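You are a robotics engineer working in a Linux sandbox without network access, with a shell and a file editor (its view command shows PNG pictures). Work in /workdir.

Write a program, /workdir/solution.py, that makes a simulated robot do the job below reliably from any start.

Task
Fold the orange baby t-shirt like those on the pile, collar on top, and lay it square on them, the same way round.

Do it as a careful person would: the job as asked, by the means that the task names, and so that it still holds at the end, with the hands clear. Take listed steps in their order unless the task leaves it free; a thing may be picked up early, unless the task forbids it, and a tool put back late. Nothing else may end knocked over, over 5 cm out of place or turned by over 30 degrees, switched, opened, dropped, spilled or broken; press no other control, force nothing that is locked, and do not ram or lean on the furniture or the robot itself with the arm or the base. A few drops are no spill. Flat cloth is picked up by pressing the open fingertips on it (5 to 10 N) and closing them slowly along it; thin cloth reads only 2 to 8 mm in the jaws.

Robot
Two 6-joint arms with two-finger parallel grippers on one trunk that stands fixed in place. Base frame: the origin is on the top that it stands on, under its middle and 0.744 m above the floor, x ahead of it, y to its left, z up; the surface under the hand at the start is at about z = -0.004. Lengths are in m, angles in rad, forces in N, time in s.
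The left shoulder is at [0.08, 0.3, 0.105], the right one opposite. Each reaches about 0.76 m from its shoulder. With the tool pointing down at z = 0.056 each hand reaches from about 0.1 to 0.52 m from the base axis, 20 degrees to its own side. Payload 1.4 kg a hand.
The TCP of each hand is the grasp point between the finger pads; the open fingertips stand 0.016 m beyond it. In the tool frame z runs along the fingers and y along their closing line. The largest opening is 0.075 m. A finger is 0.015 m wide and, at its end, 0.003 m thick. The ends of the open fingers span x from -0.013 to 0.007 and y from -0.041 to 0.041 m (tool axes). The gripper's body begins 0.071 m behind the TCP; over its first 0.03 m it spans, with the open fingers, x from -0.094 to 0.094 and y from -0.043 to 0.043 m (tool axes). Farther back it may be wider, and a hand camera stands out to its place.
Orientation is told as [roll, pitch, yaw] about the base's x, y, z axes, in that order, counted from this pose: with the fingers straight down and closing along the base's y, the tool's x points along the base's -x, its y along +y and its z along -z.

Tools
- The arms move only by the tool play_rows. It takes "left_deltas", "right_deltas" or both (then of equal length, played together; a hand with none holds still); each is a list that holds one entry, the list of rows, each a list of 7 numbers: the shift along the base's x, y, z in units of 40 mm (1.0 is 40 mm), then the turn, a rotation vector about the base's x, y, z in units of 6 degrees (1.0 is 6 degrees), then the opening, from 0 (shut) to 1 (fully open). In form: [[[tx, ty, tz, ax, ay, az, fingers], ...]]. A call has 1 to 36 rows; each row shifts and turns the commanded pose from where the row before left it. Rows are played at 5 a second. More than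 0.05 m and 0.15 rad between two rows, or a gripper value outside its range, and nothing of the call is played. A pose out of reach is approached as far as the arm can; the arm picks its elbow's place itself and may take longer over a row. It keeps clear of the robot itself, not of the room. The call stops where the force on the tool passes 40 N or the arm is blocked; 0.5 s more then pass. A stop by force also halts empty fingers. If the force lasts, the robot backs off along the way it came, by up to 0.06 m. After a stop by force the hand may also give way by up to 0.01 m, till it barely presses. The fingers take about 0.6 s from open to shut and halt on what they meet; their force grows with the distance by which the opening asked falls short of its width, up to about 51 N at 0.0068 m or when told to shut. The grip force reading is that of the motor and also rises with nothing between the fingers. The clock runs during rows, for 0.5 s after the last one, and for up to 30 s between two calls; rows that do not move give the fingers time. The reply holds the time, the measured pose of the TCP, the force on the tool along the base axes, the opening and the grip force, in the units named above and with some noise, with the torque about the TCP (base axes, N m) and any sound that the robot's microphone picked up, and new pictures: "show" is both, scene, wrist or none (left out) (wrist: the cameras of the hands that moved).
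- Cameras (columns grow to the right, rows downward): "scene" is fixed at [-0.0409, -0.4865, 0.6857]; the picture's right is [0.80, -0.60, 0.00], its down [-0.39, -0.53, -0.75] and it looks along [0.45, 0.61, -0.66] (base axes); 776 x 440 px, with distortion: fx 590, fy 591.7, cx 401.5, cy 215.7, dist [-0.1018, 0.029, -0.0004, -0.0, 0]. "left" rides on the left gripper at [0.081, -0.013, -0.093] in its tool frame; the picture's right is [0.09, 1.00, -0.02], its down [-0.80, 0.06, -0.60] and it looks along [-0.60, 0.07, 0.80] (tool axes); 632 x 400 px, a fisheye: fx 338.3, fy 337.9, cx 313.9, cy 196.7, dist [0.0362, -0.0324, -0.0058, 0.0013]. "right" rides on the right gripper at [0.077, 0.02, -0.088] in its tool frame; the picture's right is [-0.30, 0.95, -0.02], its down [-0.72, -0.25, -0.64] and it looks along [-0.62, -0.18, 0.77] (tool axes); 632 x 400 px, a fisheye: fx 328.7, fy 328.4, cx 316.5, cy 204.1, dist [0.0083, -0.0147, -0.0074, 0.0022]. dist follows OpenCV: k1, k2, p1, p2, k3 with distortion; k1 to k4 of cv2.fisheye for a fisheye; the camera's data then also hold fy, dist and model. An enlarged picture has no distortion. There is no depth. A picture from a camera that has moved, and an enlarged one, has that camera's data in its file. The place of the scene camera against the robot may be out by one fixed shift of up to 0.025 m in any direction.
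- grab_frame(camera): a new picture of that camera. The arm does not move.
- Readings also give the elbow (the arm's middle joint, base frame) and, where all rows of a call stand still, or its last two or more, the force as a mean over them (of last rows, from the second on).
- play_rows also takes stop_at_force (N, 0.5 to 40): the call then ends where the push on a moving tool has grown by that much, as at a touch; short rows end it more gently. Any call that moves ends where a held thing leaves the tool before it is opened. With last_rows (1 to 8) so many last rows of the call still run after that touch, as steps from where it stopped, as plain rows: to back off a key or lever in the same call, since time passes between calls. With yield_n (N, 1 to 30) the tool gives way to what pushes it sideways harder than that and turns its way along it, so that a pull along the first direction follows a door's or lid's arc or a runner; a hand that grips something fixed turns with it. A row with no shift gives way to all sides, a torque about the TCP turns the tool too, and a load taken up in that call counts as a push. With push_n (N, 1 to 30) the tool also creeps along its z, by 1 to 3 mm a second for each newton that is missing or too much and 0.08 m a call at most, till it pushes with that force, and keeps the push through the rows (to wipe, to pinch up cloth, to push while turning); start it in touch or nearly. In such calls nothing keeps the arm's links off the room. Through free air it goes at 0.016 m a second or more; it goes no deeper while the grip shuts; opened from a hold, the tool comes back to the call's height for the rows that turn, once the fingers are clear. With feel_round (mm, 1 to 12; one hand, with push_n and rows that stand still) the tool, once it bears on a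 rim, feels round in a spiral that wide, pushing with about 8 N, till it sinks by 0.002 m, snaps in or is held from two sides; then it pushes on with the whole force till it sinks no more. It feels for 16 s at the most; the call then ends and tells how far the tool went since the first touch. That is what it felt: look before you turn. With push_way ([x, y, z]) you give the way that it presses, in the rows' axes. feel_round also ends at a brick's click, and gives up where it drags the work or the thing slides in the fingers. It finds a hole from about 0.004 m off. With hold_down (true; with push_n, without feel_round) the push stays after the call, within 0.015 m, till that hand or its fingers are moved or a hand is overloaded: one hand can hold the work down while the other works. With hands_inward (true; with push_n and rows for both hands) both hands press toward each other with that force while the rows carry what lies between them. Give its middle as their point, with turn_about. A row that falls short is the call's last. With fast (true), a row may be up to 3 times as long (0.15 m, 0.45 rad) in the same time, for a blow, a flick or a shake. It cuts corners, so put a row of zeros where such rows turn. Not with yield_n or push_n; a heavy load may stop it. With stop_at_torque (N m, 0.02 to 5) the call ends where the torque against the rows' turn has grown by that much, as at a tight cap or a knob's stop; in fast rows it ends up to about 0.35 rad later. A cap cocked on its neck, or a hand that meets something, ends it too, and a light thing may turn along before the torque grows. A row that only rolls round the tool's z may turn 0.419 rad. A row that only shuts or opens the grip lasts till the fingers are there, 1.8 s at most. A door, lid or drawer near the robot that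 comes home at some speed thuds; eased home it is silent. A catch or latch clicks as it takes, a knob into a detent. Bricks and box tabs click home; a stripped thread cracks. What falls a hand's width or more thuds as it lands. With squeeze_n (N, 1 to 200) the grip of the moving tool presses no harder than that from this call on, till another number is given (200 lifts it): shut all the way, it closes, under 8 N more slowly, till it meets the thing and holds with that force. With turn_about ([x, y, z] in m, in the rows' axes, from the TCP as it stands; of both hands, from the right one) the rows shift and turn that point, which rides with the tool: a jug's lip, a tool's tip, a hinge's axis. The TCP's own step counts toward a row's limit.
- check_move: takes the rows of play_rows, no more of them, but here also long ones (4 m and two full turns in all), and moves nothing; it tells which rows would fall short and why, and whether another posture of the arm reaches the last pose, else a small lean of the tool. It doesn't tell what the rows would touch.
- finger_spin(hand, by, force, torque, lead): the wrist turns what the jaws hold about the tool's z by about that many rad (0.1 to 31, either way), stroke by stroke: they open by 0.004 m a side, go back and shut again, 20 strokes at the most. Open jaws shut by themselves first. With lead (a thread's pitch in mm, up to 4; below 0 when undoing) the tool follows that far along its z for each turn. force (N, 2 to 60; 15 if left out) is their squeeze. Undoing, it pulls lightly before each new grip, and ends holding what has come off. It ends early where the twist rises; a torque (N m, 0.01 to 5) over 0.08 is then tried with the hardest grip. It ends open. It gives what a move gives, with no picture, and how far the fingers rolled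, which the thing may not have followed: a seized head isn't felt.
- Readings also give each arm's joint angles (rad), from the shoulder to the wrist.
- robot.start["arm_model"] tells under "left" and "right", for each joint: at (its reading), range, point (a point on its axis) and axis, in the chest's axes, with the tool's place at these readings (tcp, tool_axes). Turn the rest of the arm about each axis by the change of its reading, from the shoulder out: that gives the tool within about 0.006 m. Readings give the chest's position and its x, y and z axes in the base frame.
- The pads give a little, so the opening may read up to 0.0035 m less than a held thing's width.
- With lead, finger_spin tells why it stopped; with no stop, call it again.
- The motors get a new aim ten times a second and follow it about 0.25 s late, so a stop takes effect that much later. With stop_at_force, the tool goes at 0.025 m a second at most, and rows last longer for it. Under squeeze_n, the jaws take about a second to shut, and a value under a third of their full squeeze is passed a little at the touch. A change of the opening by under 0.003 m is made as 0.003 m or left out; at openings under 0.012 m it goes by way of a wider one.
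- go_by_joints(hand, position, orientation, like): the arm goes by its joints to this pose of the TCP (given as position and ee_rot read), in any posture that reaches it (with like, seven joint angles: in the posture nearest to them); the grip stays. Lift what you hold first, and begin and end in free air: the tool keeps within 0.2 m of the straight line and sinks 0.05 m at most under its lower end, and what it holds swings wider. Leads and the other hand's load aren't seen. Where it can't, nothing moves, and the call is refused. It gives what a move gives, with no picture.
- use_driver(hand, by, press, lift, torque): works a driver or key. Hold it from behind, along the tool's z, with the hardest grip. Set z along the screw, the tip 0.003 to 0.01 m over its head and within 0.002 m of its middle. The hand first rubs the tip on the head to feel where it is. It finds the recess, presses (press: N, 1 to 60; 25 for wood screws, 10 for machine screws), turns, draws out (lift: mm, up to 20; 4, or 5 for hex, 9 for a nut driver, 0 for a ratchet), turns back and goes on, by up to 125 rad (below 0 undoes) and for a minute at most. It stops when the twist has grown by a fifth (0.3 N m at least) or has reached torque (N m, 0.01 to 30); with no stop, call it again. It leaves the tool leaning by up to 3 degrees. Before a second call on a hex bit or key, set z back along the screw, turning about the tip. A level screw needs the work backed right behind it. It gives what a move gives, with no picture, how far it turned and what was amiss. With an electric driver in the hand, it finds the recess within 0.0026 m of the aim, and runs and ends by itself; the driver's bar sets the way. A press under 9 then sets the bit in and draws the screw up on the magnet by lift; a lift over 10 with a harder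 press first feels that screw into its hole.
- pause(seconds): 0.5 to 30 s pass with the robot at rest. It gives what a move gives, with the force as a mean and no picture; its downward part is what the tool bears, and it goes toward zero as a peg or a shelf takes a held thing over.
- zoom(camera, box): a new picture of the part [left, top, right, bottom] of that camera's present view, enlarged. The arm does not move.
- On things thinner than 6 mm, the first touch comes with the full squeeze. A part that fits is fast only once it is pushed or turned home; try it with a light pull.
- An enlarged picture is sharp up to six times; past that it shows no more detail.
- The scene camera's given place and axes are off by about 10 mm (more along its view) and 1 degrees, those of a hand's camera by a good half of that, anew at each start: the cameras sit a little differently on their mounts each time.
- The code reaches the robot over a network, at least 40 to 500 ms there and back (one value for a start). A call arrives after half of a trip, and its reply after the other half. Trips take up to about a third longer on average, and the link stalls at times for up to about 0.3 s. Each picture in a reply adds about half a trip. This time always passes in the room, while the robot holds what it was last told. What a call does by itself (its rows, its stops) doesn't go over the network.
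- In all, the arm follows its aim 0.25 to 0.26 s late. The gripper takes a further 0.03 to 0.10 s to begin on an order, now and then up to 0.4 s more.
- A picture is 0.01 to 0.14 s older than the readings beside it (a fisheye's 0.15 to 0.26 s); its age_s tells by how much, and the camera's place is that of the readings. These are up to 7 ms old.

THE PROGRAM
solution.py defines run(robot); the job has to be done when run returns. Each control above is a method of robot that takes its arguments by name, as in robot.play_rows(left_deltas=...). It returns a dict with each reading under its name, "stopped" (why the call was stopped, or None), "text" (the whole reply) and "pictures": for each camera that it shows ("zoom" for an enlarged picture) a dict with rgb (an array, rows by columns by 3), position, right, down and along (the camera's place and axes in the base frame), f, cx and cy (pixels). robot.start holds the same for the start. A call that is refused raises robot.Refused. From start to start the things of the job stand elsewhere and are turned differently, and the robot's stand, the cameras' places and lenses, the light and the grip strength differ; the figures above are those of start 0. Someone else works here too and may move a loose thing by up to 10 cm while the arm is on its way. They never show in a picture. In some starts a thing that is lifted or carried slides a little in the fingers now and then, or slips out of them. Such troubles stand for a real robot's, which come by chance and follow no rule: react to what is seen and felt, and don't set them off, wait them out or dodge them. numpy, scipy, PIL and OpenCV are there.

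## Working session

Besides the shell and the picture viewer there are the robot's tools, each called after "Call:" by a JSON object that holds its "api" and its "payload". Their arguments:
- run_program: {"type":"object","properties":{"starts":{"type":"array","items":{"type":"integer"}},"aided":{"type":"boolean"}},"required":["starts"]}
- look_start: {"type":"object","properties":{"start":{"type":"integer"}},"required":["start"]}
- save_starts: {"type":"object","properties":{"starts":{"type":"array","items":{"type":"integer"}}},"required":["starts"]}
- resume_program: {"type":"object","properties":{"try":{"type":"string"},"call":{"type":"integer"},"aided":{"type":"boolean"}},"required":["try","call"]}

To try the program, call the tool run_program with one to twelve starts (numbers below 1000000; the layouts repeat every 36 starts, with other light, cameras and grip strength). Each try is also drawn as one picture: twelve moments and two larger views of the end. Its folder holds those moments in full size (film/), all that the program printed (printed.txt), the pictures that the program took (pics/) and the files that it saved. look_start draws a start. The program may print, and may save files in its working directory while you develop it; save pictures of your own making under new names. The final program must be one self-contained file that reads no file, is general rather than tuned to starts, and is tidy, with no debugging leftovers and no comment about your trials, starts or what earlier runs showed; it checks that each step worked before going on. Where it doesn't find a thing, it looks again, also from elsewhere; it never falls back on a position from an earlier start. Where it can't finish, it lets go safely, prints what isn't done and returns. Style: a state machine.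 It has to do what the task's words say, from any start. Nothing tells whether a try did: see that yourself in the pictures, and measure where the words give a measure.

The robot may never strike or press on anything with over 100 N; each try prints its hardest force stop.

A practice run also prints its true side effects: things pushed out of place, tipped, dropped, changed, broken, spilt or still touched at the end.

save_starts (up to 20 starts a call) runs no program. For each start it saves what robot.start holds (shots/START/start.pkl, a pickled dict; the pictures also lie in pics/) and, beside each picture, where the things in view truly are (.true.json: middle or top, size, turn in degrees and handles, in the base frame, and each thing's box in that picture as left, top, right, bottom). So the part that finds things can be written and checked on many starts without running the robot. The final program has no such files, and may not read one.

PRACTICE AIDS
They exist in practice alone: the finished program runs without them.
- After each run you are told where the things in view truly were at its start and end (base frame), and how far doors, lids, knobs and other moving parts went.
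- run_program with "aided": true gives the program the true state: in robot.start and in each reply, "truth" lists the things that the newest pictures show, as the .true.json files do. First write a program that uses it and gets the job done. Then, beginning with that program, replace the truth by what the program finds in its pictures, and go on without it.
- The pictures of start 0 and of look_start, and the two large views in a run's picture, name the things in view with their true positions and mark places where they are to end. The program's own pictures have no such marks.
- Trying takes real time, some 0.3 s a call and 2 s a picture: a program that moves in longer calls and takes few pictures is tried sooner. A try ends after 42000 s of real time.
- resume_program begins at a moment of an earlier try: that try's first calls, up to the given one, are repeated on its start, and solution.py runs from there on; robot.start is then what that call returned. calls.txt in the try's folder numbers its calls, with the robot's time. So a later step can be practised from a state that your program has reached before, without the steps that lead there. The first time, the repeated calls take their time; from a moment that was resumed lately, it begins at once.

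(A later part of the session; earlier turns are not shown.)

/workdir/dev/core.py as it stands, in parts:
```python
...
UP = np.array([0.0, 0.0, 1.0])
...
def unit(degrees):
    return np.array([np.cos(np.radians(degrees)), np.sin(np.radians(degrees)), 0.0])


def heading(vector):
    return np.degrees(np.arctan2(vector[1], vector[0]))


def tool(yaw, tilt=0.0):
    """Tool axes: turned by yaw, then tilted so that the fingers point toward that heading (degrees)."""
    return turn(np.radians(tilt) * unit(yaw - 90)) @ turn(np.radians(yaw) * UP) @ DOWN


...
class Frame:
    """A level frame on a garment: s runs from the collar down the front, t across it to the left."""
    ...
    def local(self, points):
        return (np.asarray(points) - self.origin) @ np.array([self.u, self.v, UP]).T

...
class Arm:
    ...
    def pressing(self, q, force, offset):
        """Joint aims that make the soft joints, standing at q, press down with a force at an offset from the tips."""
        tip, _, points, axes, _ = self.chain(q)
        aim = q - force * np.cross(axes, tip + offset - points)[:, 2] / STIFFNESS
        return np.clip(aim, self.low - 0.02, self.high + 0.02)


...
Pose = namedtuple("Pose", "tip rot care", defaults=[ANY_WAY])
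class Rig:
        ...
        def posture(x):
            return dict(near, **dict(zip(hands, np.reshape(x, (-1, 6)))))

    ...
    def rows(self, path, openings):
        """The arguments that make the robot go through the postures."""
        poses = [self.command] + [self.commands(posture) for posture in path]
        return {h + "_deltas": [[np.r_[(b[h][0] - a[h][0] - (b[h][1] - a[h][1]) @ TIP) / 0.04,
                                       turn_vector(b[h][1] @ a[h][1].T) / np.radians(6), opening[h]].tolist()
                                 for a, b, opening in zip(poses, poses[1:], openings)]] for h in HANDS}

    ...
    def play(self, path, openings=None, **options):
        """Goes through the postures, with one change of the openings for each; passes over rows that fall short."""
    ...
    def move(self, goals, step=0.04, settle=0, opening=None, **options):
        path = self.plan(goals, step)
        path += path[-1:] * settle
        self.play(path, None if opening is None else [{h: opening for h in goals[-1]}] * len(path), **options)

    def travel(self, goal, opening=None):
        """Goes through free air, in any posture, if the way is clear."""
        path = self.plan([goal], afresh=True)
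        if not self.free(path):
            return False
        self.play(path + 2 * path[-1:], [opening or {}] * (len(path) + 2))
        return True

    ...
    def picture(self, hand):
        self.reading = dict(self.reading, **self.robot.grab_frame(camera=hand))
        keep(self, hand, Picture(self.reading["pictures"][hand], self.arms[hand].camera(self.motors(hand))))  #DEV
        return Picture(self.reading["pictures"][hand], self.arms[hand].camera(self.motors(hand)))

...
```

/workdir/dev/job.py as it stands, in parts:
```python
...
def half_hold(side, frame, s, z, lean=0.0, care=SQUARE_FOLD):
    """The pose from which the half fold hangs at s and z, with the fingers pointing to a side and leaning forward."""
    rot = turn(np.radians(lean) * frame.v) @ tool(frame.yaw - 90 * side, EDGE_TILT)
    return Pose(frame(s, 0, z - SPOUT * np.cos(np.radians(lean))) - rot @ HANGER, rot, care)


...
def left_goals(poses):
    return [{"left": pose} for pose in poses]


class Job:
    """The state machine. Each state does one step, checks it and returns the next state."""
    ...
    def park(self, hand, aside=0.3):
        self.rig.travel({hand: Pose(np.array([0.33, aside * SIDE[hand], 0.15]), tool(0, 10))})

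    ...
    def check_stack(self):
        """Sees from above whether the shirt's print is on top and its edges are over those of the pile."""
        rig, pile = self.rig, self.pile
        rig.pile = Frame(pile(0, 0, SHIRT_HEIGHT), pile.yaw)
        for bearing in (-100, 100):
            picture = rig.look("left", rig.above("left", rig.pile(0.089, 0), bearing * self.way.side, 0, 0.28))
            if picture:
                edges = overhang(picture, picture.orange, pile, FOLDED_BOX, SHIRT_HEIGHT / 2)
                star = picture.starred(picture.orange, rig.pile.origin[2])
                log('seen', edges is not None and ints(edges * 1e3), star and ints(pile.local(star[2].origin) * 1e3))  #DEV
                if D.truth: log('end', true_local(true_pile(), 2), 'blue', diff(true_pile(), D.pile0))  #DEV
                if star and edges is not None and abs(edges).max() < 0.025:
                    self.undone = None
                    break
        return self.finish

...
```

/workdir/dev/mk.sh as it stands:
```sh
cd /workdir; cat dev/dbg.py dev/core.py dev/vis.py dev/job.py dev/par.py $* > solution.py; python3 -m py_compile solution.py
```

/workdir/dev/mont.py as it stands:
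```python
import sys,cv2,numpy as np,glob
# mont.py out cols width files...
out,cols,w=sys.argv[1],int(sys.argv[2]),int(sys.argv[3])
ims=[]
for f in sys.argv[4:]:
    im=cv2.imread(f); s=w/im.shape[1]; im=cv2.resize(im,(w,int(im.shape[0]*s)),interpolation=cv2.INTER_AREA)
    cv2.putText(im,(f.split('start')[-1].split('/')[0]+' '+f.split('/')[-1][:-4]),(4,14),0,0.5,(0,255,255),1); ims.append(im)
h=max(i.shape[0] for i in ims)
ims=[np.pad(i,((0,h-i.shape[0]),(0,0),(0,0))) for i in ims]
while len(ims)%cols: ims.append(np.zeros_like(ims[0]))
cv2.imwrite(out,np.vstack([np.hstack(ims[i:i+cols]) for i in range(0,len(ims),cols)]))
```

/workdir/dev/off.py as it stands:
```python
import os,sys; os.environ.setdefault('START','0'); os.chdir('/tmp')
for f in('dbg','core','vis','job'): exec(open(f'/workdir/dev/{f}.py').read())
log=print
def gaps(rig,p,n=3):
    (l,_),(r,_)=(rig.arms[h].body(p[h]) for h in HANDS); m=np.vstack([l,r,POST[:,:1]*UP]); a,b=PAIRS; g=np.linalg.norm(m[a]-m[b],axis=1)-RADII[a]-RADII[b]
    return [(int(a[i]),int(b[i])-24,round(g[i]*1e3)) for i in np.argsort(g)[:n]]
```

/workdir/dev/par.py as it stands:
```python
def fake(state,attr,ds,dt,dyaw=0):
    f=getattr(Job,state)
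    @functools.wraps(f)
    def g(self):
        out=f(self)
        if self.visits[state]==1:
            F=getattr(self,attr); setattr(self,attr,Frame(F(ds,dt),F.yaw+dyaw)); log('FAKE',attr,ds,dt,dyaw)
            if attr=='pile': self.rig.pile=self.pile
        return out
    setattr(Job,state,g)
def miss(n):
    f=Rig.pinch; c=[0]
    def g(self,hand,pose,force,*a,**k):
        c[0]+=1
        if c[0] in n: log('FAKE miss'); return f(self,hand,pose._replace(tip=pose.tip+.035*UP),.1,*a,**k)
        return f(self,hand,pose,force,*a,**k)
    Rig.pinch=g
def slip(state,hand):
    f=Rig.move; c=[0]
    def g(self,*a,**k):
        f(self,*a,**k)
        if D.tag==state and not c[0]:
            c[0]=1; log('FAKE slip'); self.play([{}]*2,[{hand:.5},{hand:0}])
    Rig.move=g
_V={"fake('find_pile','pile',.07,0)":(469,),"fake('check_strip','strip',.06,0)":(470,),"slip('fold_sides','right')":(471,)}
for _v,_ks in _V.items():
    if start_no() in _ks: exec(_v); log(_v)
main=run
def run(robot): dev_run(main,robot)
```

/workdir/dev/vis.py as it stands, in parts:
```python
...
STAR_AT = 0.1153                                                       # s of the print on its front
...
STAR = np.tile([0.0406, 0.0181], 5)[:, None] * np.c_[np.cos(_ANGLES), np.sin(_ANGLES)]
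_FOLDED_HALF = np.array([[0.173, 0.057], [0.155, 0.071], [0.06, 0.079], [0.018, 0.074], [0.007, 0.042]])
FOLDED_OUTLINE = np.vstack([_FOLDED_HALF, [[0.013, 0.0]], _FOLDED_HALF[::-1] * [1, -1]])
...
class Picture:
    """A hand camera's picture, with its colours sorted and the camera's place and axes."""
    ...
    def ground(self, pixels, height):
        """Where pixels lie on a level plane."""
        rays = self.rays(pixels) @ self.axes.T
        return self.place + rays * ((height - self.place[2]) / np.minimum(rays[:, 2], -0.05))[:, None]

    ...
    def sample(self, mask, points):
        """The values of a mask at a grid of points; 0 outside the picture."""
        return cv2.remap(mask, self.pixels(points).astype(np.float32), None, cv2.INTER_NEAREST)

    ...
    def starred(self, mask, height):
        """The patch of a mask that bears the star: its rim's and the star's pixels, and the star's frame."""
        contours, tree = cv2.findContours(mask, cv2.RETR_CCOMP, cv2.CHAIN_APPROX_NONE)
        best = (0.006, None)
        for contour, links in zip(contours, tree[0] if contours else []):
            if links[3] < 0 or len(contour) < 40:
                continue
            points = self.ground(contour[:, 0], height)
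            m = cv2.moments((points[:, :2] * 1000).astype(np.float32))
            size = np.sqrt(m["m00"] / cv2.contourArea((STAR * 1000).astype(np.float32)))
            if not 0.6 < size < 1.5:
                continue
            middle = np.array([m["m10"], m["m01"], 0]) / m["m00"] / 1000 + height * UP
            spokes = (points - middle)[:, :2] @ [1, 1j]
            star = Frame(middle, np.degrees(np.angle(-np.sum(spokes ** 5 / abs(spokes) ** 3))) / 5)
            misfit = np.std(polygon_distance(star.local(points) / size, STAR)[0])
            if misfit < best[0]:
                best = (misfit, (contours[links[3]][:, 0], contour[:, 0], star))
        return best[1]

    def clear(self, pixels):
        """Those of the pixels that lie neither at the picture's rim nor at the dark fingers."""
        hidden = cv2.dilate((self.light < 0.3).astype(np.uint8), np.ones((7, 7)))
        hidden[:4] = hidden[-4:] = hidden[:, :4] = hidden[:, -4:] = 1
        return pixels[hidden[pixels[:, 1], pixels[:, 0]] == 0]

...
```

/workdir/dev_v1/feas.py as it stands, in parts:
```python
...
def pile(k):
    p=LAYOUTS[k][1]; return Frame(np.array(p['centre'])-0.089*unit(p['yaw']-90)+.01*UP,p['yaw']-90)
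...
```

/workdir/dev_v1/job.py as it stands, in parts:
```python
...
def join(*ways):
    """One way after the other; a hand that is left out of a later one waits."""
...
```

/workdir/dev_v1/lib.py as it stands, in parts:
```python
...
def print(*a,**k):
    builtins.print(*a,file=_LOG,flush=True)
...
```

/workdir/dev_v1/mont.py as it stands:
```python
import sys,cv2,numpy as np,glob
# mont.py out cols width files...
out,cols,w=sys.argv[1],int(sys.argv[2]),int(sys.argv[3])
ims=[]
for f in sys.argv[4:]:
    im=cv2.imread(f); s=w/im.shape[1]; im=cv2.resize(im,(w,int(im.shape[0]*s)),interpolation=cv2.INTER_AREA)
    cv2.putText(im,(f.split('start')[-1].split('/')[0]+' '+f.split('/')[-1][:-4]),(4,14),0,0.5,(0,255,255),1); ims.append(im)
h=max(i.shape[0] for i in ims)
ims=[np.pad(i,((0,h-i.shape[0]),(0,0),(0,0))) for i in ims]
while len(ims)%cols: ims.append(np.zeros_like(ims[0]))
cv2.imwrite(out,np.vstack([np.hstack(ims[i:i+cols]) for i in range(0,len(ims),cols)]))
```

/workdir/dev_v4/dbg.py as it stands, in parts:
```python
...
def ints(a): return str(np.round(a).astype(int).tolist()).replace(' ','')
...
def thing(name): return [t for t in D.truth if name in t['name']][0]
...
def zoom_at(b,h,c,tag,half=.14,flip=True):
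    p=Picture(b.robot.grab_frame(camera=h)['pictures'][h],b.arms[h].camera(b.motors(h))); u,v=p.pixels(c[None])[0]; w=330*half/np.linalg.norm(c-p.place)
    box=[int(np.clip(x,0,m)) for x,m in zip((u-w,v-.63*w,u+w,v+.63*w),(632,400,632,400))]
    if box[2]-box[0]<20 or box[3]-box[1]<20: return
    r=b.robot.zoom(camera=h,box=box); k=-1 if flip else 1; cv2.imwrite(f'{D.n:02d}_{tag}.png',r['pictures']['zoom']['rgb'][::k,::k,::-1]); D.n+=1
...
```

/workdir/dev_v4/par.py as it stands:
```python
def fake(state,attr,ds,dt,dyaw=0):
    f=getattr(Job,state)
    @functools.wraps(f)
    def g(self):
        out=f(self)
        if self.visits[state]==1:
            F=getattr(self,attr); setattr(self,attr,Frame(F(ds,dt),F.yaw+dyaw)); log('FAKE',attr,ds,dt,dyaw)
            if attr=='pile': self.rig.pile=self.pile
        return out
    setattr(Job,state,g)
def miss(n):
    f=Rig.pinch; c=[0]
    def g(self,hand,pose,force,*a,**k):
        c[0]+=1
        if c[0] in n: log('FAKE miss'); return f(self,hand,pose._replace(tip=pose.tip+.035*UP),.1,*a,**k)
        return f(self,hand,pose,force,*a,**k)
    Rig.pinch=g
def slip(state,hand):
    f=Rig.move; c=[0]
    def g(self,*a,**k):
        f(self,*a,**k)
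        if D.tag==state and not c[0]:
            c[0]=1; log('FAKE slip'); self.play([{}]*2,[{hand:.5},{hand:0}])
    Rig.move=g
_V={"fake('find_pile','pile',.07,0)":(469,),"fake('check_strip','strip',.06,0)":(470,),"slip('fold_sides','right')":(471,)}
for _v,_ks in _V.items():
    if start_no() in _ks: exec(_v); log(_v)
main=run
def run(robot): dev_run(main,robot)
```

View /workdir/dev/m.png

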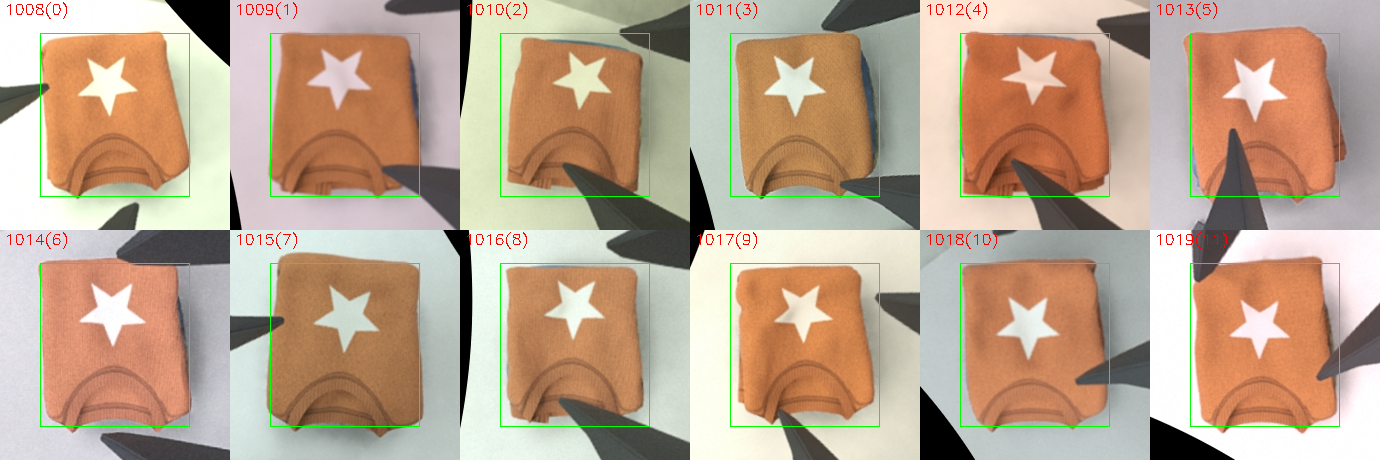

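View /workdir/runs/055_start1019/film.png

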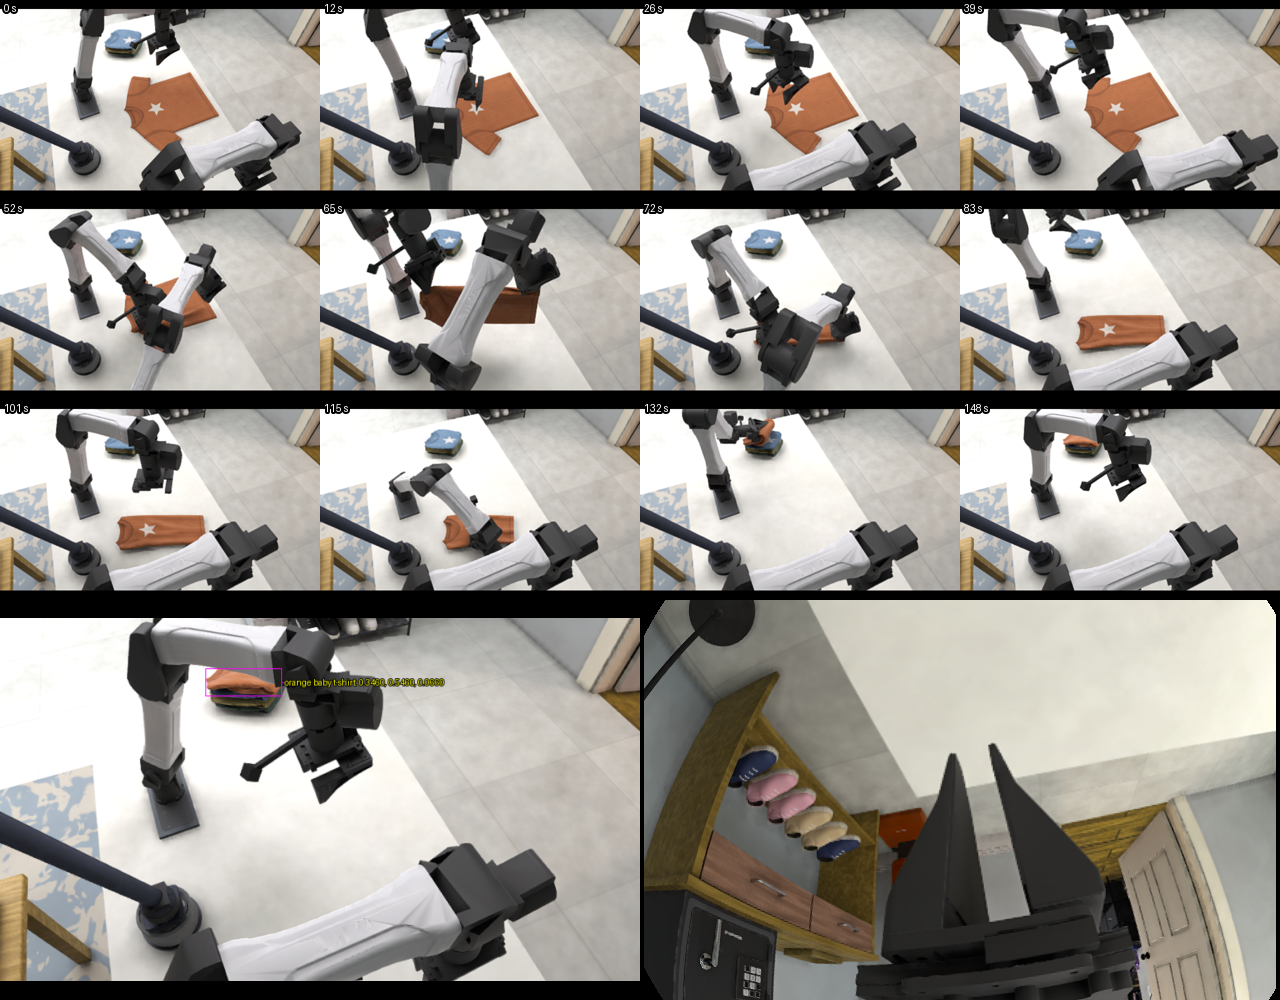

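Call:
{"api": "run_program", "payload": {"starts": [1020,1021,1022,1023,1024,1025,1026,1027,1028,1029,1030,1031]}}

```text
start 1020: the program ran to its end; ended at 144 s after 86 calls; force stops 0; side effects: none; picture: runs/056_start1020/film.png
truly, at the start (base frame, m): orange baby t-shirt middle [0.292, -0.086, -0.007], its own corners (two of the hem, then the upper outer ends) [[0.48, -0.213, -0.007], [0.468, 0.056, -0.005], [0.196, 0.119, -0.007], [0.214, -0.298, -0.006]], the middle of its top edge [0.131, -0.093, -0.008], 100% lying open; folded blue baby t-shirt middle [0.269, 0.312, 0.041], turned 64.0 degrees
truly, at the end (base frame, m): orange baby t-shirt middle [0.283, 0.31, 0.066], its own corners (two of the hem, then the upper outer ends) [[0.213, 0.302, 0.059], [0.219, 0.354, 0.058], [0.25, 0.285, 0.06], [0.271, 0.328, 0.063]], the middle of its top edge [0.207, 0.354, 0.054], 26% lying open; folded blue baby t-shirt middle [0.269, 0.312, 0.041], turned 64.0 degrees; folded yellow baby t-shirt middle [0.266, 0.318, 0.021], turned 65.0 degrees
The shirt is folded and lies on the pile.

start 1021: the program ran to its end; ended at 143 s after 86 calls; force stops 0; side effects: none; picture: runs/056_start1021/film.png
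truly, at the start (base frame, m): orange baby t-shirt middle [0.252, 0.06, -0.006], its own corners (two of the hem, then the upper outer ends) [[0.438, -0.069, -0.007], [0.43, 0.2, -0.004], [0.158, 0.266, -0.006], [0.171, -0.152, -0.006]], the middle of its top edge [0.092, 0.055, -0.007], 100% lying open; folded blue baby t-shirt middle [0.355, 0.361, 0.041], turned 111.0 degrees; folded yellow baby t-shirt middle [0.353, 0.354, 0.021], turned 112.0 degrees; folded green baby t-shirt middle [0.356, 0.36, 0.001], turned 109.0 degrees
truly, at the end (base frame, m): orange baby t-shirt middle [0.359, 0.364, 0.065], its own corners (two of the hem, then the upper outer ends) [[0.304, 0.295, 0.059], [0.274, 0.357, 0.059], [0.379, 0.305, 0.062], [0.318, 0.367, 0.071]], the middle of its top edge [0.275, 0.335, 0.055], 27% lying open; folded blue baby t-shirt middle [0.355, 0.361, 0.041], turned 111.0 degrees; folded yellow baby t-shirt middle [0.353, 0.354, 0.021], turned 112.0 degrees; folded green baby t-shirt middle [0.356, 0.36, 0.001], turned 109.0 degrees
The shirt is folded and lies on the pile.

start 1022: the program ran to its end; ended at 136 s after 83 calls; force stops 0; side effects: none; picture: runs/056_start1022/film.png
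truly, at the start (base frame, m): orange baby t-shirt middle [0.248, 0.08, -0.006], its own corners (two of the hem, then the upper outer ends) [[0.4, -0.088, -0.006], [0.453, 0.176, -0.004], [0.204, 0.302, -0.005], [0.121, -0.108, -0.005]], the middle of its top edge [0.09, 0.112, -0.006], 100% lying open; folded blue baby t-shirt middle [0.266, 0.434, 0.042], turned 81.0 degrees; folded yellow baby t-shirt middle [0.262, 0.432, 0.022], turned 82.0 degrees; folded green baby t-shirt middle [0.269, 0.439, 0.002], turned 80.0 degrees
truly, at the end (base frame, m): orange baby t-shirt middle [0.268, 0.437, 0.068], its own corners (two of the hem, then the upper outer ends) [[0.19, 0.418, 0.069], [0.185, 0.459, 0.062], [0.254, 0.389, 0.066], [0.244, 0.451, 0.065]], the middle of its top edge [0.182, 0.456, 0.064], 25% lying open; folded blue baby t-shirt middle [0.266, 0.434, 0.042], turned 81.0 degrees; folded yellow baby t-shirt middle [0.262, 0.432, 0.022], turned 82.0 degrees; folded green baby t-shirt middle [0.269, 0.439, 0.002], turned 80.0 degrees
The shirt is folded and lies on the pile.

start 1023: the program ran to its end; ended at 141 s after 83 calls; force stops 0; side effects: none; picture: runs/056_start1023/film.png
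truly, at the start (base frame, m): orange baby t-shirt middle [0.321, 0.013, -0.001], its own corners (two of the hem, then the upper outer ends) [[0.544, -0.024, -0.001], [0.422, 0.216, 0.001], [0.148, 0.16, 0.0], [0.337, -0.213, 0.0]], the middle of its top edge [0.177, -0.059, -0.001], 100% lying open; folded blue baby t-shirt middle [0.257, 0.374, 0.047], turned 61.0 degrees; folded yellow baby t-shirt middle [0.253, 0.373, 0.027], turned 62.0 degrees; folded green baby t-shirt middle [0.261, 0.374, 0.007], turned 59.0 degrees
truly, at the end (base frame, m): orange baby t-shirt middle [0.271, 0.373, 0.072], its own corners (two of the hem, then the upper outer ends) [[0.188, 0.4, 0.072], [0.205, 0.441, 0.068], [0.241, 0.335, 0.075], [0.25, 0.414, 0.071]], the middle of its top edge [0.197, 0.412, 0.072], 27% lying open; folded blue baby t-shirt middle [0.257, 0.374, 0.047], turned 61.0 degrees; folded yellow baby t-shirt middle [0.253, 0.373, 0.027], turned 62.0 degrees; folded green baby t-shirt middle [0.261, 0.374, 0.007], turned 59.0 degrees
The shirt is folded and lies on the pile.

start 1024: the program ran to its end; ended at 141 s after 83 calls; force stops 0; side effects: none; picture: runs/056_start1024/film.png
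truly, at the start (base frame, m): orange baby t-shirt middle [0.243, 0.023, -0.002], its own corners (two of the hem, then the upper outer ends) [[0.369, -0.165, -0.002], [0.46, 0.088, 0.0], [0.231, 0.249, -0.001], [0.09, -0.144, -0.001]], the middle of its top edge [0.092, 0.077, -0.003], 100% lying open; folded blue baby t-shirt middle [0.258, 0.385, 0.046], turned 50.0 degrees; folded yellow baby t-shirt middle [0.254, 0.383, 0.026], turned 51.0 degrees; folded green baby t-shirt middle [0.262, 0.383, 0.006], turned 48.0 degrees
truly, at the end (base frame, m): orange baby t-shirt middle [0.266, 0.383, 0.069], its own corners (two of the hem, then the upper outer ends) [[0.185, 0.419, 0.066], [0.222, 0.456, 0.066], [0.235, 0.381, 0.064], [0.241, 0.422, 0.074]], the middle of its top edge [0.197, 0.43, 0.067], 29% lying open; folded blue baby t-shirt middle [0.258, 0.385, 0.046], turned 50.0 degrees; folded yellow baby t-shirt middle [0.254, 0.383, 0.026], turned 51.0 degrees; folded green baby t-shirt middle [0.262, 0.383, 0.006], turned 48.0 degrees
The shirt is folded and lies on the pile.

start 1025: the program ran to its end; ended at 131 s after 83 calls; force stops 0; side effects: none; picture: runs/056_start1025/film.png
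truly, at the start (base frame, m): orange baby t-shirt middle [0.353, 0.083, -0.006], its own corners (two of the hem, then the upper outer ends) [[0.53, -0.058, -0.006], [0.539, 0.211, -0.004], [0.272, 0.295, -0.005], [0.258, -0.123, -0.005]], the middle of its top edge [0.192, 0.088, -0.007], 100% lying open; folded blue baby t-shirt middle [0.381, 0.434, 0.042], turned 83.0 degrees; folded yellow baby t-shirt middle [0.377, 0.432, 0.022], turned 84.0 degrees; folded green baby t-shirt middle [0.383, 0.439, 0.002], turned 82.0 degrees
truly, at the end (base frame, m): orange baby t-shirt middle [0.396, 0.437, 0.064], its own corners (two of the hem, then the upper outer ends) [[0.318, 0.429, 0.062], [0.313, 0.47, 0.062], [0.393, 0.397, 0.061], [0.35, 0.476, 0.065]], the middle of its top edge [0.309, 0.445, 0.062], 27% lying open; folded blue baby t-shirt middle [0.381, 0.434, 0.042], turned 83.0 degrees; folded yellow baby t-shirt middle [0.377, 0.432, 0.022], turned 84.0 degrees
The shirt is folded and lies on the pile.

start 1026: the program ran to its end; ended at 157 s after 83 calls; force stops 0; side effects: none; picture: runs/056_start1026/film.png
truly, at the start (base frame, m): orange baby t-shirt middle [0.266, 0.055, 0.0], its own corners (two of the hem, then the upper outer ends) [[0.425, -0.106, 0.0], [0.466, 0.16, 0.002], [0.211, 0.275, 0.001], [0.147, -0.138, 0.001]], the middle of its top edge [0.107, 0.08, 0.0], 100% lying open; folded blue baby t-shirt middle [0.204, 0.494, 0.048], turned 57.0 degrees; folded yellow baby t-shirt middle [0.201, 0.492, 0.028], turned 58.0 degrees; folded green baby t-shirt middle [0.209, 0.493, 0.008], turned 56.0 degrees
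truly, at the end (base frame, m): orange baby t-shirt middle [0.215, 0.493, 0.072], its own corners (two of the hem, then the upper outer ends) [[0.148, 0.535, 0.07], [0.157, 0.549, 0.069], [0.175, 0.46, 0.068], [0.206, 0.545, 0.071]], the middle of its top edge [0.14, 0.535, 0.073], 26% lying open
The shirt is folded and lies on the pile.

start 1027: the program ran to its end; ended at 136 s after 86 calls; force stops 0; side effects: none; picture: runs/056_start1027/film.png
truly, at the start (base frame, m): orange baby t-shirt middle [0.302, 0.106, -0.004], its own corners (two of the hem, then the upper outer ends) [[0.496, -0.012, -0.004], [0.471, 0.256, -0.002], [0.196, 0.307, -0.003], [0.234, -0.11, -0.003]], the middle of its top edge [0.142, 0.092, -0.004], 100% lying open; folded blue baby t-shirt middle [0.353, 0.526, 0.044], turned 70.0 degrees; folded yellow baby t-shirt middle [0.35, 0.531, 0.024], turned 72.0 degrees; folded green baby t-shirt middle [0.357, 0.535, 0.004], turned 69.0 degrees
truly, at the end (base frame, m): orange baby t-shirt middle [0.36, 0.521, 0.067], its own corners (two of the hem, then the upper outer ends) [[0.294, 0.501, 0.061], [0.293, 0.565, 0.059], [0.343, 0.48, 0.063], [0.323, 0.578, 0.072]], the middle of its top edge [0.269, 0.559, 0.054], 28% lying open
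The shirt is folded and lies on the pile.

start 1028: the program ran to its end; ended at 151 s after 83 calls; force stops 0; side effects: none; picture: runs/056_start1028/film.png
truly, at the start (base frame, m): orange baby t-shirt middle [0.323, -0.058, -0.008], its own corners (two of the hem, then the upper outer ends) [[0.522, -0.166, -0.008], [0.484, 0.101, -0.006], [0.206, 0.137, -0.007], [0.265, -0.277, -0.007]], the middle of its top edge [0.163, -0.081, -0.008], 100% lying open; folded blue baby t-shirt middle [0.281, 0.366, 0.04], turned 119.0 degrees; folded yellow baby t-shirt middle [0.282, 0.363, 0.02], turned 120.0 degrees
truly, at the end (base frame, m): orange baby t-shirt middle [0.296, 0.376, 0.065], its own corners (two of the hem, then the upper outer ends) [[0.237, 0.334, 0.068], [0.216, 0.357, 0.055], [0.324, 0.333, 0.059], [0.25, 0.374, 0.064]], the middle of its top edge [0.221, 0.331, 0.053], 27% lying open; folded blue baby t-shirt middle [0.281, 0.366, 0.04], turned 119.0 degrees
The shirt is folded and lies on the pile.

start 1029: the program ran to its end; ended at 148 s after 83 calls; force stops 0; side effects: none; picture: runs/056_start1029/film.png
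truly, at the start (base frame, m): orange baby t-shirt middle [0.286, 0.005, -0.002], its own corners (two of the hem, then the upper outer ends) [[0.41, -0.185, -0.002], [0.503, 0.068, 0.0], [0.276, 0.231, -0.001], [0.132, -0.161, -0.001]], the middle of its top edge [0.135, 0.06, -0.002], 100% lying open; folded blue baby t-shirt middle [0.246, 0.398, 0.046], turned 108.0 degrees; folded yellow baby t-shirt middle [0.244, 0.388, 0.026], turned 110.0 degrees; folded green baby t-shirt middle [0.247, 0.396, 0.006], turned 107.0 degrees
truly, at the end (base frame, m): orange baby t-shirt middle [0.261, 0.401, 0.072], its own corners (two of the hem, then the upper outer ends) [[0.222, 0.327, 0.064], [0.17, 0.43, 0.065], [0.264, 0.346, 0.068], [0.208, 0.419, 0.076]], the middle of its top edge [0.175, 0.379, 0.059], 27% lying open; folded blue baby t-shirt middle [0.246, 0.398, 0.046], turned 108.0 degrees; folded yellow baby t-shirt middle [0.244, 0.388, 0.026], turned 110.0 degrees; folded green baby t-shirt middle [0.247, 0.396, 0.006], turned 107.0 degrees
The shirt is folded and lies on the pile.

start 1030: the program ran to its end; ended at 164 s after 87 calls; force stops 0; side effects: none; picture: runs/056_start1030/film.png
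truly, at the start (base frame, m): orange baby t-shirt middle [0.255, -0.032, -0.002], its own corners (two of the hem, then the upper outer ends) [[0.466, -0.116, -0.003], [0.397, 0.145, 0.0], [0.117, 0.148, -0.002], [0.224, -0.257, -0.002]], the middle of its top edge [0.1, -0.073, -0.003], 100% lying open; folded blue baby t-shirt middle [0.238, 0.324, 0.045], turned 77.0 degrees; folded yellow baby t-shirt middle [0.234, 0.329, 0.025], turned 78.0 degrees; folded green baby t-shirt middle [0.241, 0.334, 0.005], turned 75.0 degrees
truly, at the end (base frame, m): orange baby t-shirt middle [0.255, 0.32, 0.068], its own corners (two of the hem, then the upper outer ends) [[0.179, 0.294, 0.065], [0.174, 0.361, 0.062], [0.243, 0.265, 0.065], [0.227, 0.373, 0.07]], the middle of its top edge [0.169, 0.35, 0.061], 27% lying open; folded blue baby t-shirt middle [0.238, 0.324, 0.045], turned 77.0 degrees; folded yellow baby t-shirt middle [0.234, 0.329, 0.025], turned 78.0 degrees; folded green baby t-shirt middle [0.241, 0.334, 0.005], turned 75.0 degrees
Not done: the shirt is on the pile, but was not seen to lie square on it.

start 1031: the program ran to its end; ended at 150 s after 86 calls; force stops 0; side effects: none; picture: runs/056_start1031/film.png
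truly, at the start (base frame, m): orange baby t-shirt middle [0.258, 0.063, 0.002], its own corners (two of the hem, then the upper outer ends) [[0.417, -0.098, 0.002], [0.458, 0.168, 0.004], [0.203, 0.282, 0.003], [0.139, -0.131, 0.003]], the middle of its top edge [0.099, 0.087, 0.001], 100% lying open; folded blue baby t-shirt middle [0.303, 0.398, 0.05], turned 86.0 degrees; folded yellow baby t-shirt middle [0.296, 0.392, 0.03], turned 87.0 degrees; folded green baby t-shirt middle [0.303, 0.399, 0.01], turned 85.0 degrees
truly, at the end (base frame, m): orange baby t-shirt middle [0.309, 0.4, 0.075], its own corners (two of the hem, then the upper outer ends) [[0.237, 0.38, 0.074], [0.224, 0.418, 0.067], [0.302, 0.336, 0.071], [0.276, 0.424, 0.072]], the middle of its top edge [0.221, 0.415, 0.068], 25% lying open; folded blue baby t-shirt middle [0.303, 0.398, 0.05], turned 86.0 degrees; folded yellow baby t-shirt middle [0.296, 0.392, 0.03], turned 87.0 degrees; folded green baby t-shirt middle [0.303, 0.399, 0.01], turned 85.0 degrees
The shirt is folded and lies on the pile.
```

```bash
cd /workdir; python3 dev/fv.py 056; python3 dev/mont.py dev/m1.png 2 560 $(ls runs/056_start1030/pics/*_left.png | tail -2)
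```

```text
1020 [189,157] 6deg; 1021 [180,145] -3deg; 1022 [189,152] 1deg; 1023 [179,162] 1deg; 1024 [172,161] 1deg; 1025 [168,149] 2deg; 1026 [194,164] 8deg; 1027 [194,166] 10deg; 1028 [178,147] 4deg; 1029 [197,168] -1deg; 1030 no star; 1031 [194,163] 8deg
```

View /workdir/dev/m.png

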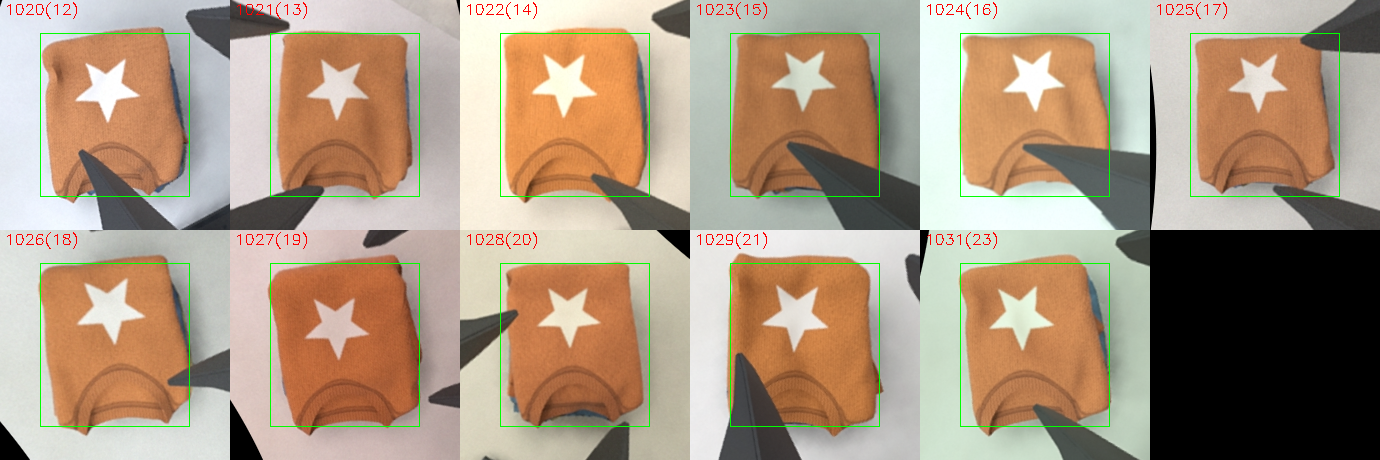

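View /workdir/dev/m1.png

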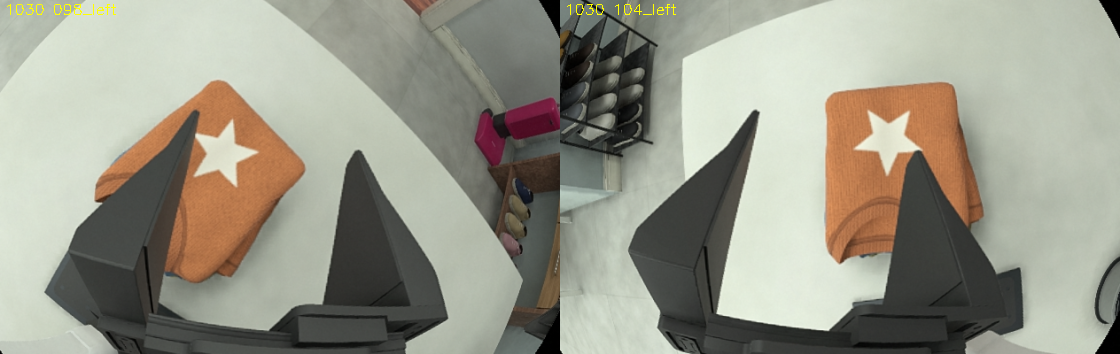

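```bash
cd /workdir && cat > dev/an.py <<'E'
# an.py RUNS: packet edges (mm beyond the pile box) and their angles in the program's pile frame, by way
import sys,pickle,os,glob
exec(open('/workdir/dev/off.py').read()); rows=[]
for d0 in [d for r in sys.argv[1].split(',') for d in glob.glob(f'/workdir/runs/{r}*')]:
    k=int(d0.split('start')[-1].split('_')[0]); L=open(d0+'/log.txt').read().split('\n'); g=lambda key:([l for l in L if l.startswith(key)] or ['? ? ? ? ?'])[-1].split()
    fs=sorted(glob.glob(d0+'/*_check_stack_left.pkl'))
    if not fs: continue
    S=pickle.load(open(d0+'/states.pkl','rb')); j=S[max(S)][0]; P=Frame(j['pile']['origin'],j['pile']['yaw']); d=pickle.load(open(fs[-1],'rb')); c=Picture(d['pic'],d['pose'])
    st=c.starred(c.orange,P.origin[2]+.03)
    if not st: continue
    s,t,_=P.local(c.ground(c.clear(st[0]),P.origin[2]+.018)).T
    def fit(x,y,m,at): 
        if m.sum()<15: return np.nan,np.nan
        a,b=theilslopes(y[m],x[m])[:2]; return np.degrees(a),(a*at+b)*1e3
    mid=(s>.05)&(s<.16); l=fit(s,t,mid&(t>.04),.1); r=fit(s,t,mid&(t<-.04),.1); f=fit(t,s,(abs(t)<.05)&(s>.15),0); w=g('way'); e=np.array(eval(w[6])) if len(w)>6 else np.zeros((7,3))
    rows.append((' '.join(w[1:4]),k%36,k,[l[0],r[0],-f[0],l[1],r[1],f[1],s.min()*1e3,t.min()*1e3,t.max()*1e3,P.local(st[2].origin)[1]*1e3,*e[-1],*e[-4]]))
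print('way lay k | aL aR aF tL tR sF smin tmin tmax star | end slope,turn,lean mid slope,turn,lean')
for key in sorted({r[0] for r in rows}):
    R=[r for r in sorted(rows) if r[0]==key]; A=np.array([r[3] for r in R])
    print(key,len(R),'mean',ints(np.nanmean(A,0)),'sd',ints(np.nanstd(A,0)))
    if os.environ.get('V') and re.search(os.environ['V'],key):
        for r in R: print('  ',r[1],r[2],ints(np.nan_to_num(r[3],nan=99)))
E
V='t|60|-1' python3 dev/an.py 045,046,048,053,054
```

```text
way lay k | aL aR aF tL tR sF smin tmin tmax star | end slope,turn,lean mid slope,turn,lean
-1 0 d 7 mean [-1,9,-2,81,-70,182,2,-79,84,8,0,0,17,0,0,-6] sd [3,4,3,4,2,6,3,4,4,4,0,0,3,0,0,7]
   0 216 [-2,16,-1,87,-71,187,4,-87,89,8,0,0,17,1,1,-18]
   7 439 [-2,5,-2,78,-73,172,-1,-78,80,4,0,0,25,0,0,0]
   13 229 [1,13,3,84,-72,188,4,-82,86,15,0,0,15,0,0,-2]
   13 373 [-7,8,-8,82,-65,178,3,-72,89,11,0,0,15,0,0,-5]
   13 445 [2,6,-1,76,-70,175,-2,-77,79,2,0,0,15,0,0,-16]
   28 244 [-1,7,-3,78,-68,186,6,-77,80,13,0,0,15,0,0,0]
   28 460 [0,7,-3,79,-69,185,0,-77,82,6,0,0,15,0,0,0]
1 -60 d 5 mean [0,1,-1,71,-79,189,5,-86,74,-6,-1,2,-66,0,2,-83] sd [3,9,2,3,5,6,8,3,4,6,2,3,6,0,3,4]
   10 226 [-3,2,-2,69,-82,195,7,-84,71,-7,0,0,-59,0,0,-77]
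   11 443 [4,8,2,71,-77,188,0,-89,77,-2,-5,7,-74,0,8,-87]
   19 451 [2,6,1,76,-71,177,-8,-81,81,3,0,1,-60,0,0,-81]
   24 240 [-2,-16,-1,68,-85,193,14,-91,71,-12,-2,1,-71,0,0,-81]
   31 247 [-2,4,-2,70,-80,191,12,-85,71,-11,0,1,-67,0,2,-87]
1 0 d 37 mean [-2,8,1,75,-75,175,-3,-85,79,3,0,0,25,6,4,23] sd [4,5,2,7,5,5,6,6,9,6,0,0,15,7,7,24]
1 0 t 9 mean [-2,11,4,73,-76,187,5,-87,78,1,0,0,25,-14,-2,-13] sd [4,4,3,6,7,4,4,5,8,7,0,0,1,5,10,5]
   5 221 [1,7,-1,65,-80,192,11,-84,67,-5,0,0,21,-24,-23,-16]
   12 228 [-10,9,2,81,-80,191,8,-86,92,3,0,0,25,-6,-1,-4]
   12 372 [-2,12,6,74,-78,187,1,-89,75,-4,0,0,25,-11,5,-10]
   12 408 [-7,12,3,80,-80,183,4,-93,85,-5,0,0,25,-11,5,-10]
   12 480 [2,14,4,70,-75,183,3,-88,75,0,0,0,25,-12,5,-12]
   12 516 [4,6,6,70,-62,187,4,-75,79,13,0,0,25,-11,5,-10]
   12 552 [3,17,10,67,-70,179,1,-84,72,7,0,0,25,-12,6,-12]
   21 237 [-2,8,1,69,-87,193,11,-94,69,-8,0,0,25,-19,-11,-18]
   21 273 [-4,14,1,83,-76,185,3,-88,86,8,0,0,25,-17,-10,-24]
```

```bash
cd /workdir && python3 - <<'E'
s=open('dev/job.py').read()
def rep(a,b):
    global s
    assert s.count(a)==1,a
    s=s.replace(a,b)
rep('''                star = picture.starred(picture.orange, rig.pile.origin[2])
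                log('seen', edges is not None and ints(edges * 1e3), star and ints(pile.local(star[2].origin) * 1e3))  #DEV
''','''                star = area_within(picture, picture.pale, rig.pile(STAR_AT, 0), 0.05)
                log('seen', edges is not None and ints(edges * 1e3), round(star / STAR_AREA, 2))  #DEV
''')
rep('if star and edges is not None and abs(edges).max() < 0.025:','if star > 0.3 * STAR_AREA and edges is not None and abs(edges).max() < 0.025:')
open('dev/job.py','w').write(s)
s=open('dev/vis.py').read()
rep('''_FOLDED_HALF =''','''STAR_AREA = cv2.contourArea(STAR.astype(np.float32))
_FOLDED_HALF =''')
rep('''size = np.sqrt(m["m00"] / cv2.contourArea((STAR * 1000).astype(np.float32)))''','''size = np.sqrt(m["m00"] / STAR_AREA) / 1000''')
s+='''

def area_within(picture, mask, middle, radius):
    """The area that a mask covers of a level disc."""
    x, y = np.mgrid[-radius:radius:0.002, -radius:radius:0.002]
    return picture.sample(mask, middle + np.dstack([x, y, 0 * x]))[np.hypot(x, y) < radius].sum() * 0.002 ** 2
'''
open('dev/vis.py','w').write(s)
p=open('dev/par.py').read()
i=p.index('_V={'); j=p.index('for _v,_ks')
p=p[:i]+'''def pat(s,force,op=1.0):
    f=Job.check_stack
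    def top(): return round((thing('orange')['top_z']-thing('blue')['foot_top_z'][1])*1e3), round(thing('orange')['centre'][2]*1e3,1)
    @functools.wraps(f)
    def g(self):
        rig=self.rig; f(self); log('top0',top()); side_view(rig,self.pile,'sa'); self.park('right'); rig.pile=self.pile; arm=rig.arms['left']
        rig.travel({'left':half_hold(self.way.side,self.pile,s,.09)},{'left':op})
        rig.move(left_goals([half_hold(self.way.side,self.pile,s,.02)]),step=.01); q=rig.posture['left']
        rig.play([{'left':arm.pressing(q,k*force,-.05*self.way.side*self.pile.v)} for k in (.3,.6,1,1.01,1,1.01,1,.5,0)])
        rig.move(left_goals([half_hold(self.way.side,self.pile,s,.13)]),step=.015)
        out=f(self); log('top1',top()); side_view(rig,self.pile,'sb'); return out
    Job.check_stack=g
def side_view(b,P,tag):
    c=P(.089,0,.015); a=heading(c-b.arms['right'].foot); d=max(.25,np.linalg.norm(c-b.arms['right'].foot)-.6)
    b.travel({'right':Pose(c-d*unit(a)+.06*UP,tool(a,70))},{'right':1.}); zoom_at(b,'right',c,tag)
_V={"pat(.125,8)":(577,582,593),"pat(.15,8,.5)":(579,580,584)}
'''+p[j:]
open('dev/par.py','w').write(p)
E
bash dev/mk.sh; cat > /tmp/a.py <<'E'
exec(open('/workdir/dev/off.py').read()); import glob
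A=[]
for d0 in sorted(glob.glob('/workdir/runs/04[4-8]_*')+glob.glob('/workdir/runs/05[34]_*')):
    S=pickle.load(open(d0+'/states.pkl','rb')); j=S[max(S)][0]
    for f in glob.glob(d0+f'/*_check_stack_left.pkl'):
        P=Frame(j['pile']['origin'],j['pile']['yaw']); d=pickle.load(open(f,'rb')); c=Picture(d['pic'],d['pose']); A.append(area_within(c,c.pale,P(STAR_AT,0,.03),.05)/STAR_AREA)
print(STAR_AREA,np.percentile(A,[0,5,50,95,100]).round(2))
E
python3 /tmp/a.py
```

```text
0.0021596993863963725 [0.64 0.67 0.72 0.76 0.78]
```

Call:
{"api": "run_program", "payload": {"starts": [577,582,579,580], "aided": true}}

```text
start 577: the program ran to its end; ended at 183 s after 104 calls; force stops 0; side effects: none; picture: runs/057_start577/film.png
truly, at the start (base frame, m): orange baby t-shirt middle [0.322, 0.052, -0.004], its own corners (two of the hem, then the upper outer ends) [[0.476, -0.114, -0.004], [0.526, 0.15, -0.002], [0.275, 0.274, -0.004], [0.197, -0.137, -0.003]], the middle of its top edge [0.164, 0.082, -0.005], 100% lying open; folded blue baby t-shirt middle [0.359, 0.402, 0.044], turned 67.0 degrees; folded yellow baby t-shirt middle [0.355, 0.406, 0.024], turned 68.0 degrees; folded green baby t-shirt middle [0.362, 0.408, 0.004], turned 66.0 degrees
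truly, at the end (base frame, m): orange baby t-shirt middle [0.36, 0.402, 0.066], its own corners (two of the hem, then the upper outer ends) [[0.264, 0.403, 0.065], [0.282, 0.462, 0.064], [0.347, 0.352, 0.063], [0.344, 0.441, 0.066]], the middle of its top edge [0.287, 0.432, 0.063], 27% lying open; folded blue baby t-shirt middle [0.358, 0.402, 0.044], turned 67.0 degrees; folded yellow baby t-shirt middle [0.355, 0.406, 0.024], turned 68.0 degrees; folded green baby t-shirt middle [0.362, 0.408, 0.004], turned 66.0 degrees
The shirt is folded and lies on the pile.

start 582: the program ran to its end; ended at 189 s after 101 calls; force stops 0; side effects: none; picture: runs/057_start582/film.png
truly, at the start (base frame, m): orange baby t-shirt middle [0.347, 0.028, -0.004], its own corners (two of the hem, then the upper outer ends) [[0.513, -0.125, -0.004], [0.542, 0.142, -0.002], [0.282, 0.245, -0.003], [0.237, -0.17, -0.003]], the middle of its top edge [0.187, 0.045, -0.005], 100% lying open; folded blue baby t-shirt middle [0.393, 0.396, 0.044], turned 78.0 degrees; folded yellow baby t-shirt middle [0.389, 0.401, 0.024], turned 79.0 degrees; folded green baby t-shirt middle [0.396, 0.406, 0.004], turned 76.0 degrees
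truly, at the end (base frame, m): orange baby t-shirt middle [0.401, 0.394, 0.066], its own corners (two of the hem, then the upper outer ends) [[0.326, 0.378, 0.066], [0.325, 0.435, 0.062], [0.389, 0.361, 0.063], [0.353, 0.428, 0.073]], the middle of its top edge [0.313, 0.411, 0.059], 29% lying open; folded blue baby t-shirt middle [0.393, 0.396, 0.044], turned 78.0 degrees; folded yellow baby t-shirt middle [0.389, 0.401, 0.024], turned 79.0 degrees; folded green baby t-shirt middle [0.396, 0.406, 0.004], turned 76.0 degrees
The shirt is folded and lies on the pile.

start 579: the program ran to its end; ended at 141 s after 103 calls; force stops 0; side effects: none; picture: runs/057_start579/film.png
truly, at the start (base frame, m): orange baby t-shirt middle [0.278, 0.133, -0.006], its own corners (two of the hem, then the upper outer ends) [[0.486, 0.045, -0.006], [0.423, 0.306, -0.004], [0.143, 0.315, -0.005], [0.242, -0.091, -0.005]], the middle of its top edge [0.121, 0.095, -0.007], 100% lying open; folded blue baby t-shirt middle [0.287, 0.48, 0.042], turned 79.0 degrees; folded yellow baby t-shirt middle [0.283, 0.485, 0.022], turned 81.0 degrees; folded green baby t-shirt middle [0.29, 0.49, 0.001], turned 78.0 degrees
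truly, at the end (base frame, m): orange baby t-shirt middle [0.308, -0.003, 0.0], its own corners (two of the hem, then the upper outer ends) [[0.464, -0.078, -0.007], [0.468, -0.068, -0.007], [0.242, -0.025, -0.007], [0.228, 0.076, -0.001]], the middle of its top edge [0.163, 0.058, -0.007], 51% lying open; folded blue baby t-shirt middle [0.287, 0.48, 0.042], turned 79.0 degrees; folded yellow baby t-shirt middle [0.283, 0.485, 0.022], turned 81.0 degrees
The step 'check_strip' does not work.
Not done: the shirt's sides are folded, but it is not on the pile.

start 580: the program ran to its end; ended at 197 s after 104 calls; force stops 0; side effects: none; picture: runs/057_start580/film.png
truly, at the start (base frame, m): orange baby t-shirt middle [0.348, -0.004, -0.006], its own corners (two of the hem, then the upper outer ends) [[0.526, -0.144, -0.006], [0.534, 0.125, -0.004], [0.266, 0.207, -0.005], [0.254, -0.211, -0.005]], the middle of its top edge [0.187, 0.001, -0.006], 100% lying open; folded blue baby t-shirt middle [0.397, 0.419, 0.042], turned 105.0 degrees; folded yellow baby t-shirt middle [0.394, 0.409, 0.022], turned 106.0 degrees; folded green baby t-shirt middle [0.398, 0.416, 0.002], turned 104.0 degrees
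truly, at the end (base frame, m): orange baby t-shirt middle [0.401, 0.415, 0.064], its own corners (two of the hem, then the upper outer ends) [[0.324, 0.357, 0.063], [0.292, 0.445, 0.063], [0.407, 0.38, 0.061], [0.358, 0.435, 0.062]], the middle of its top edge [0.325, 0.403, 0.058], 29% lying open; folded blue baby t-shirt middle [0.397, 0.419, 0.042], turned 105.0 degrees; folded yellow baby t-shirt middle [0.394, 0.409, 0.022], turned 106.0 degrees; folded green baby t-shirt middle [0.398, 0.416, 0.002], turned 104.0 degrees
The shirt is folded and lies on the pile.
```

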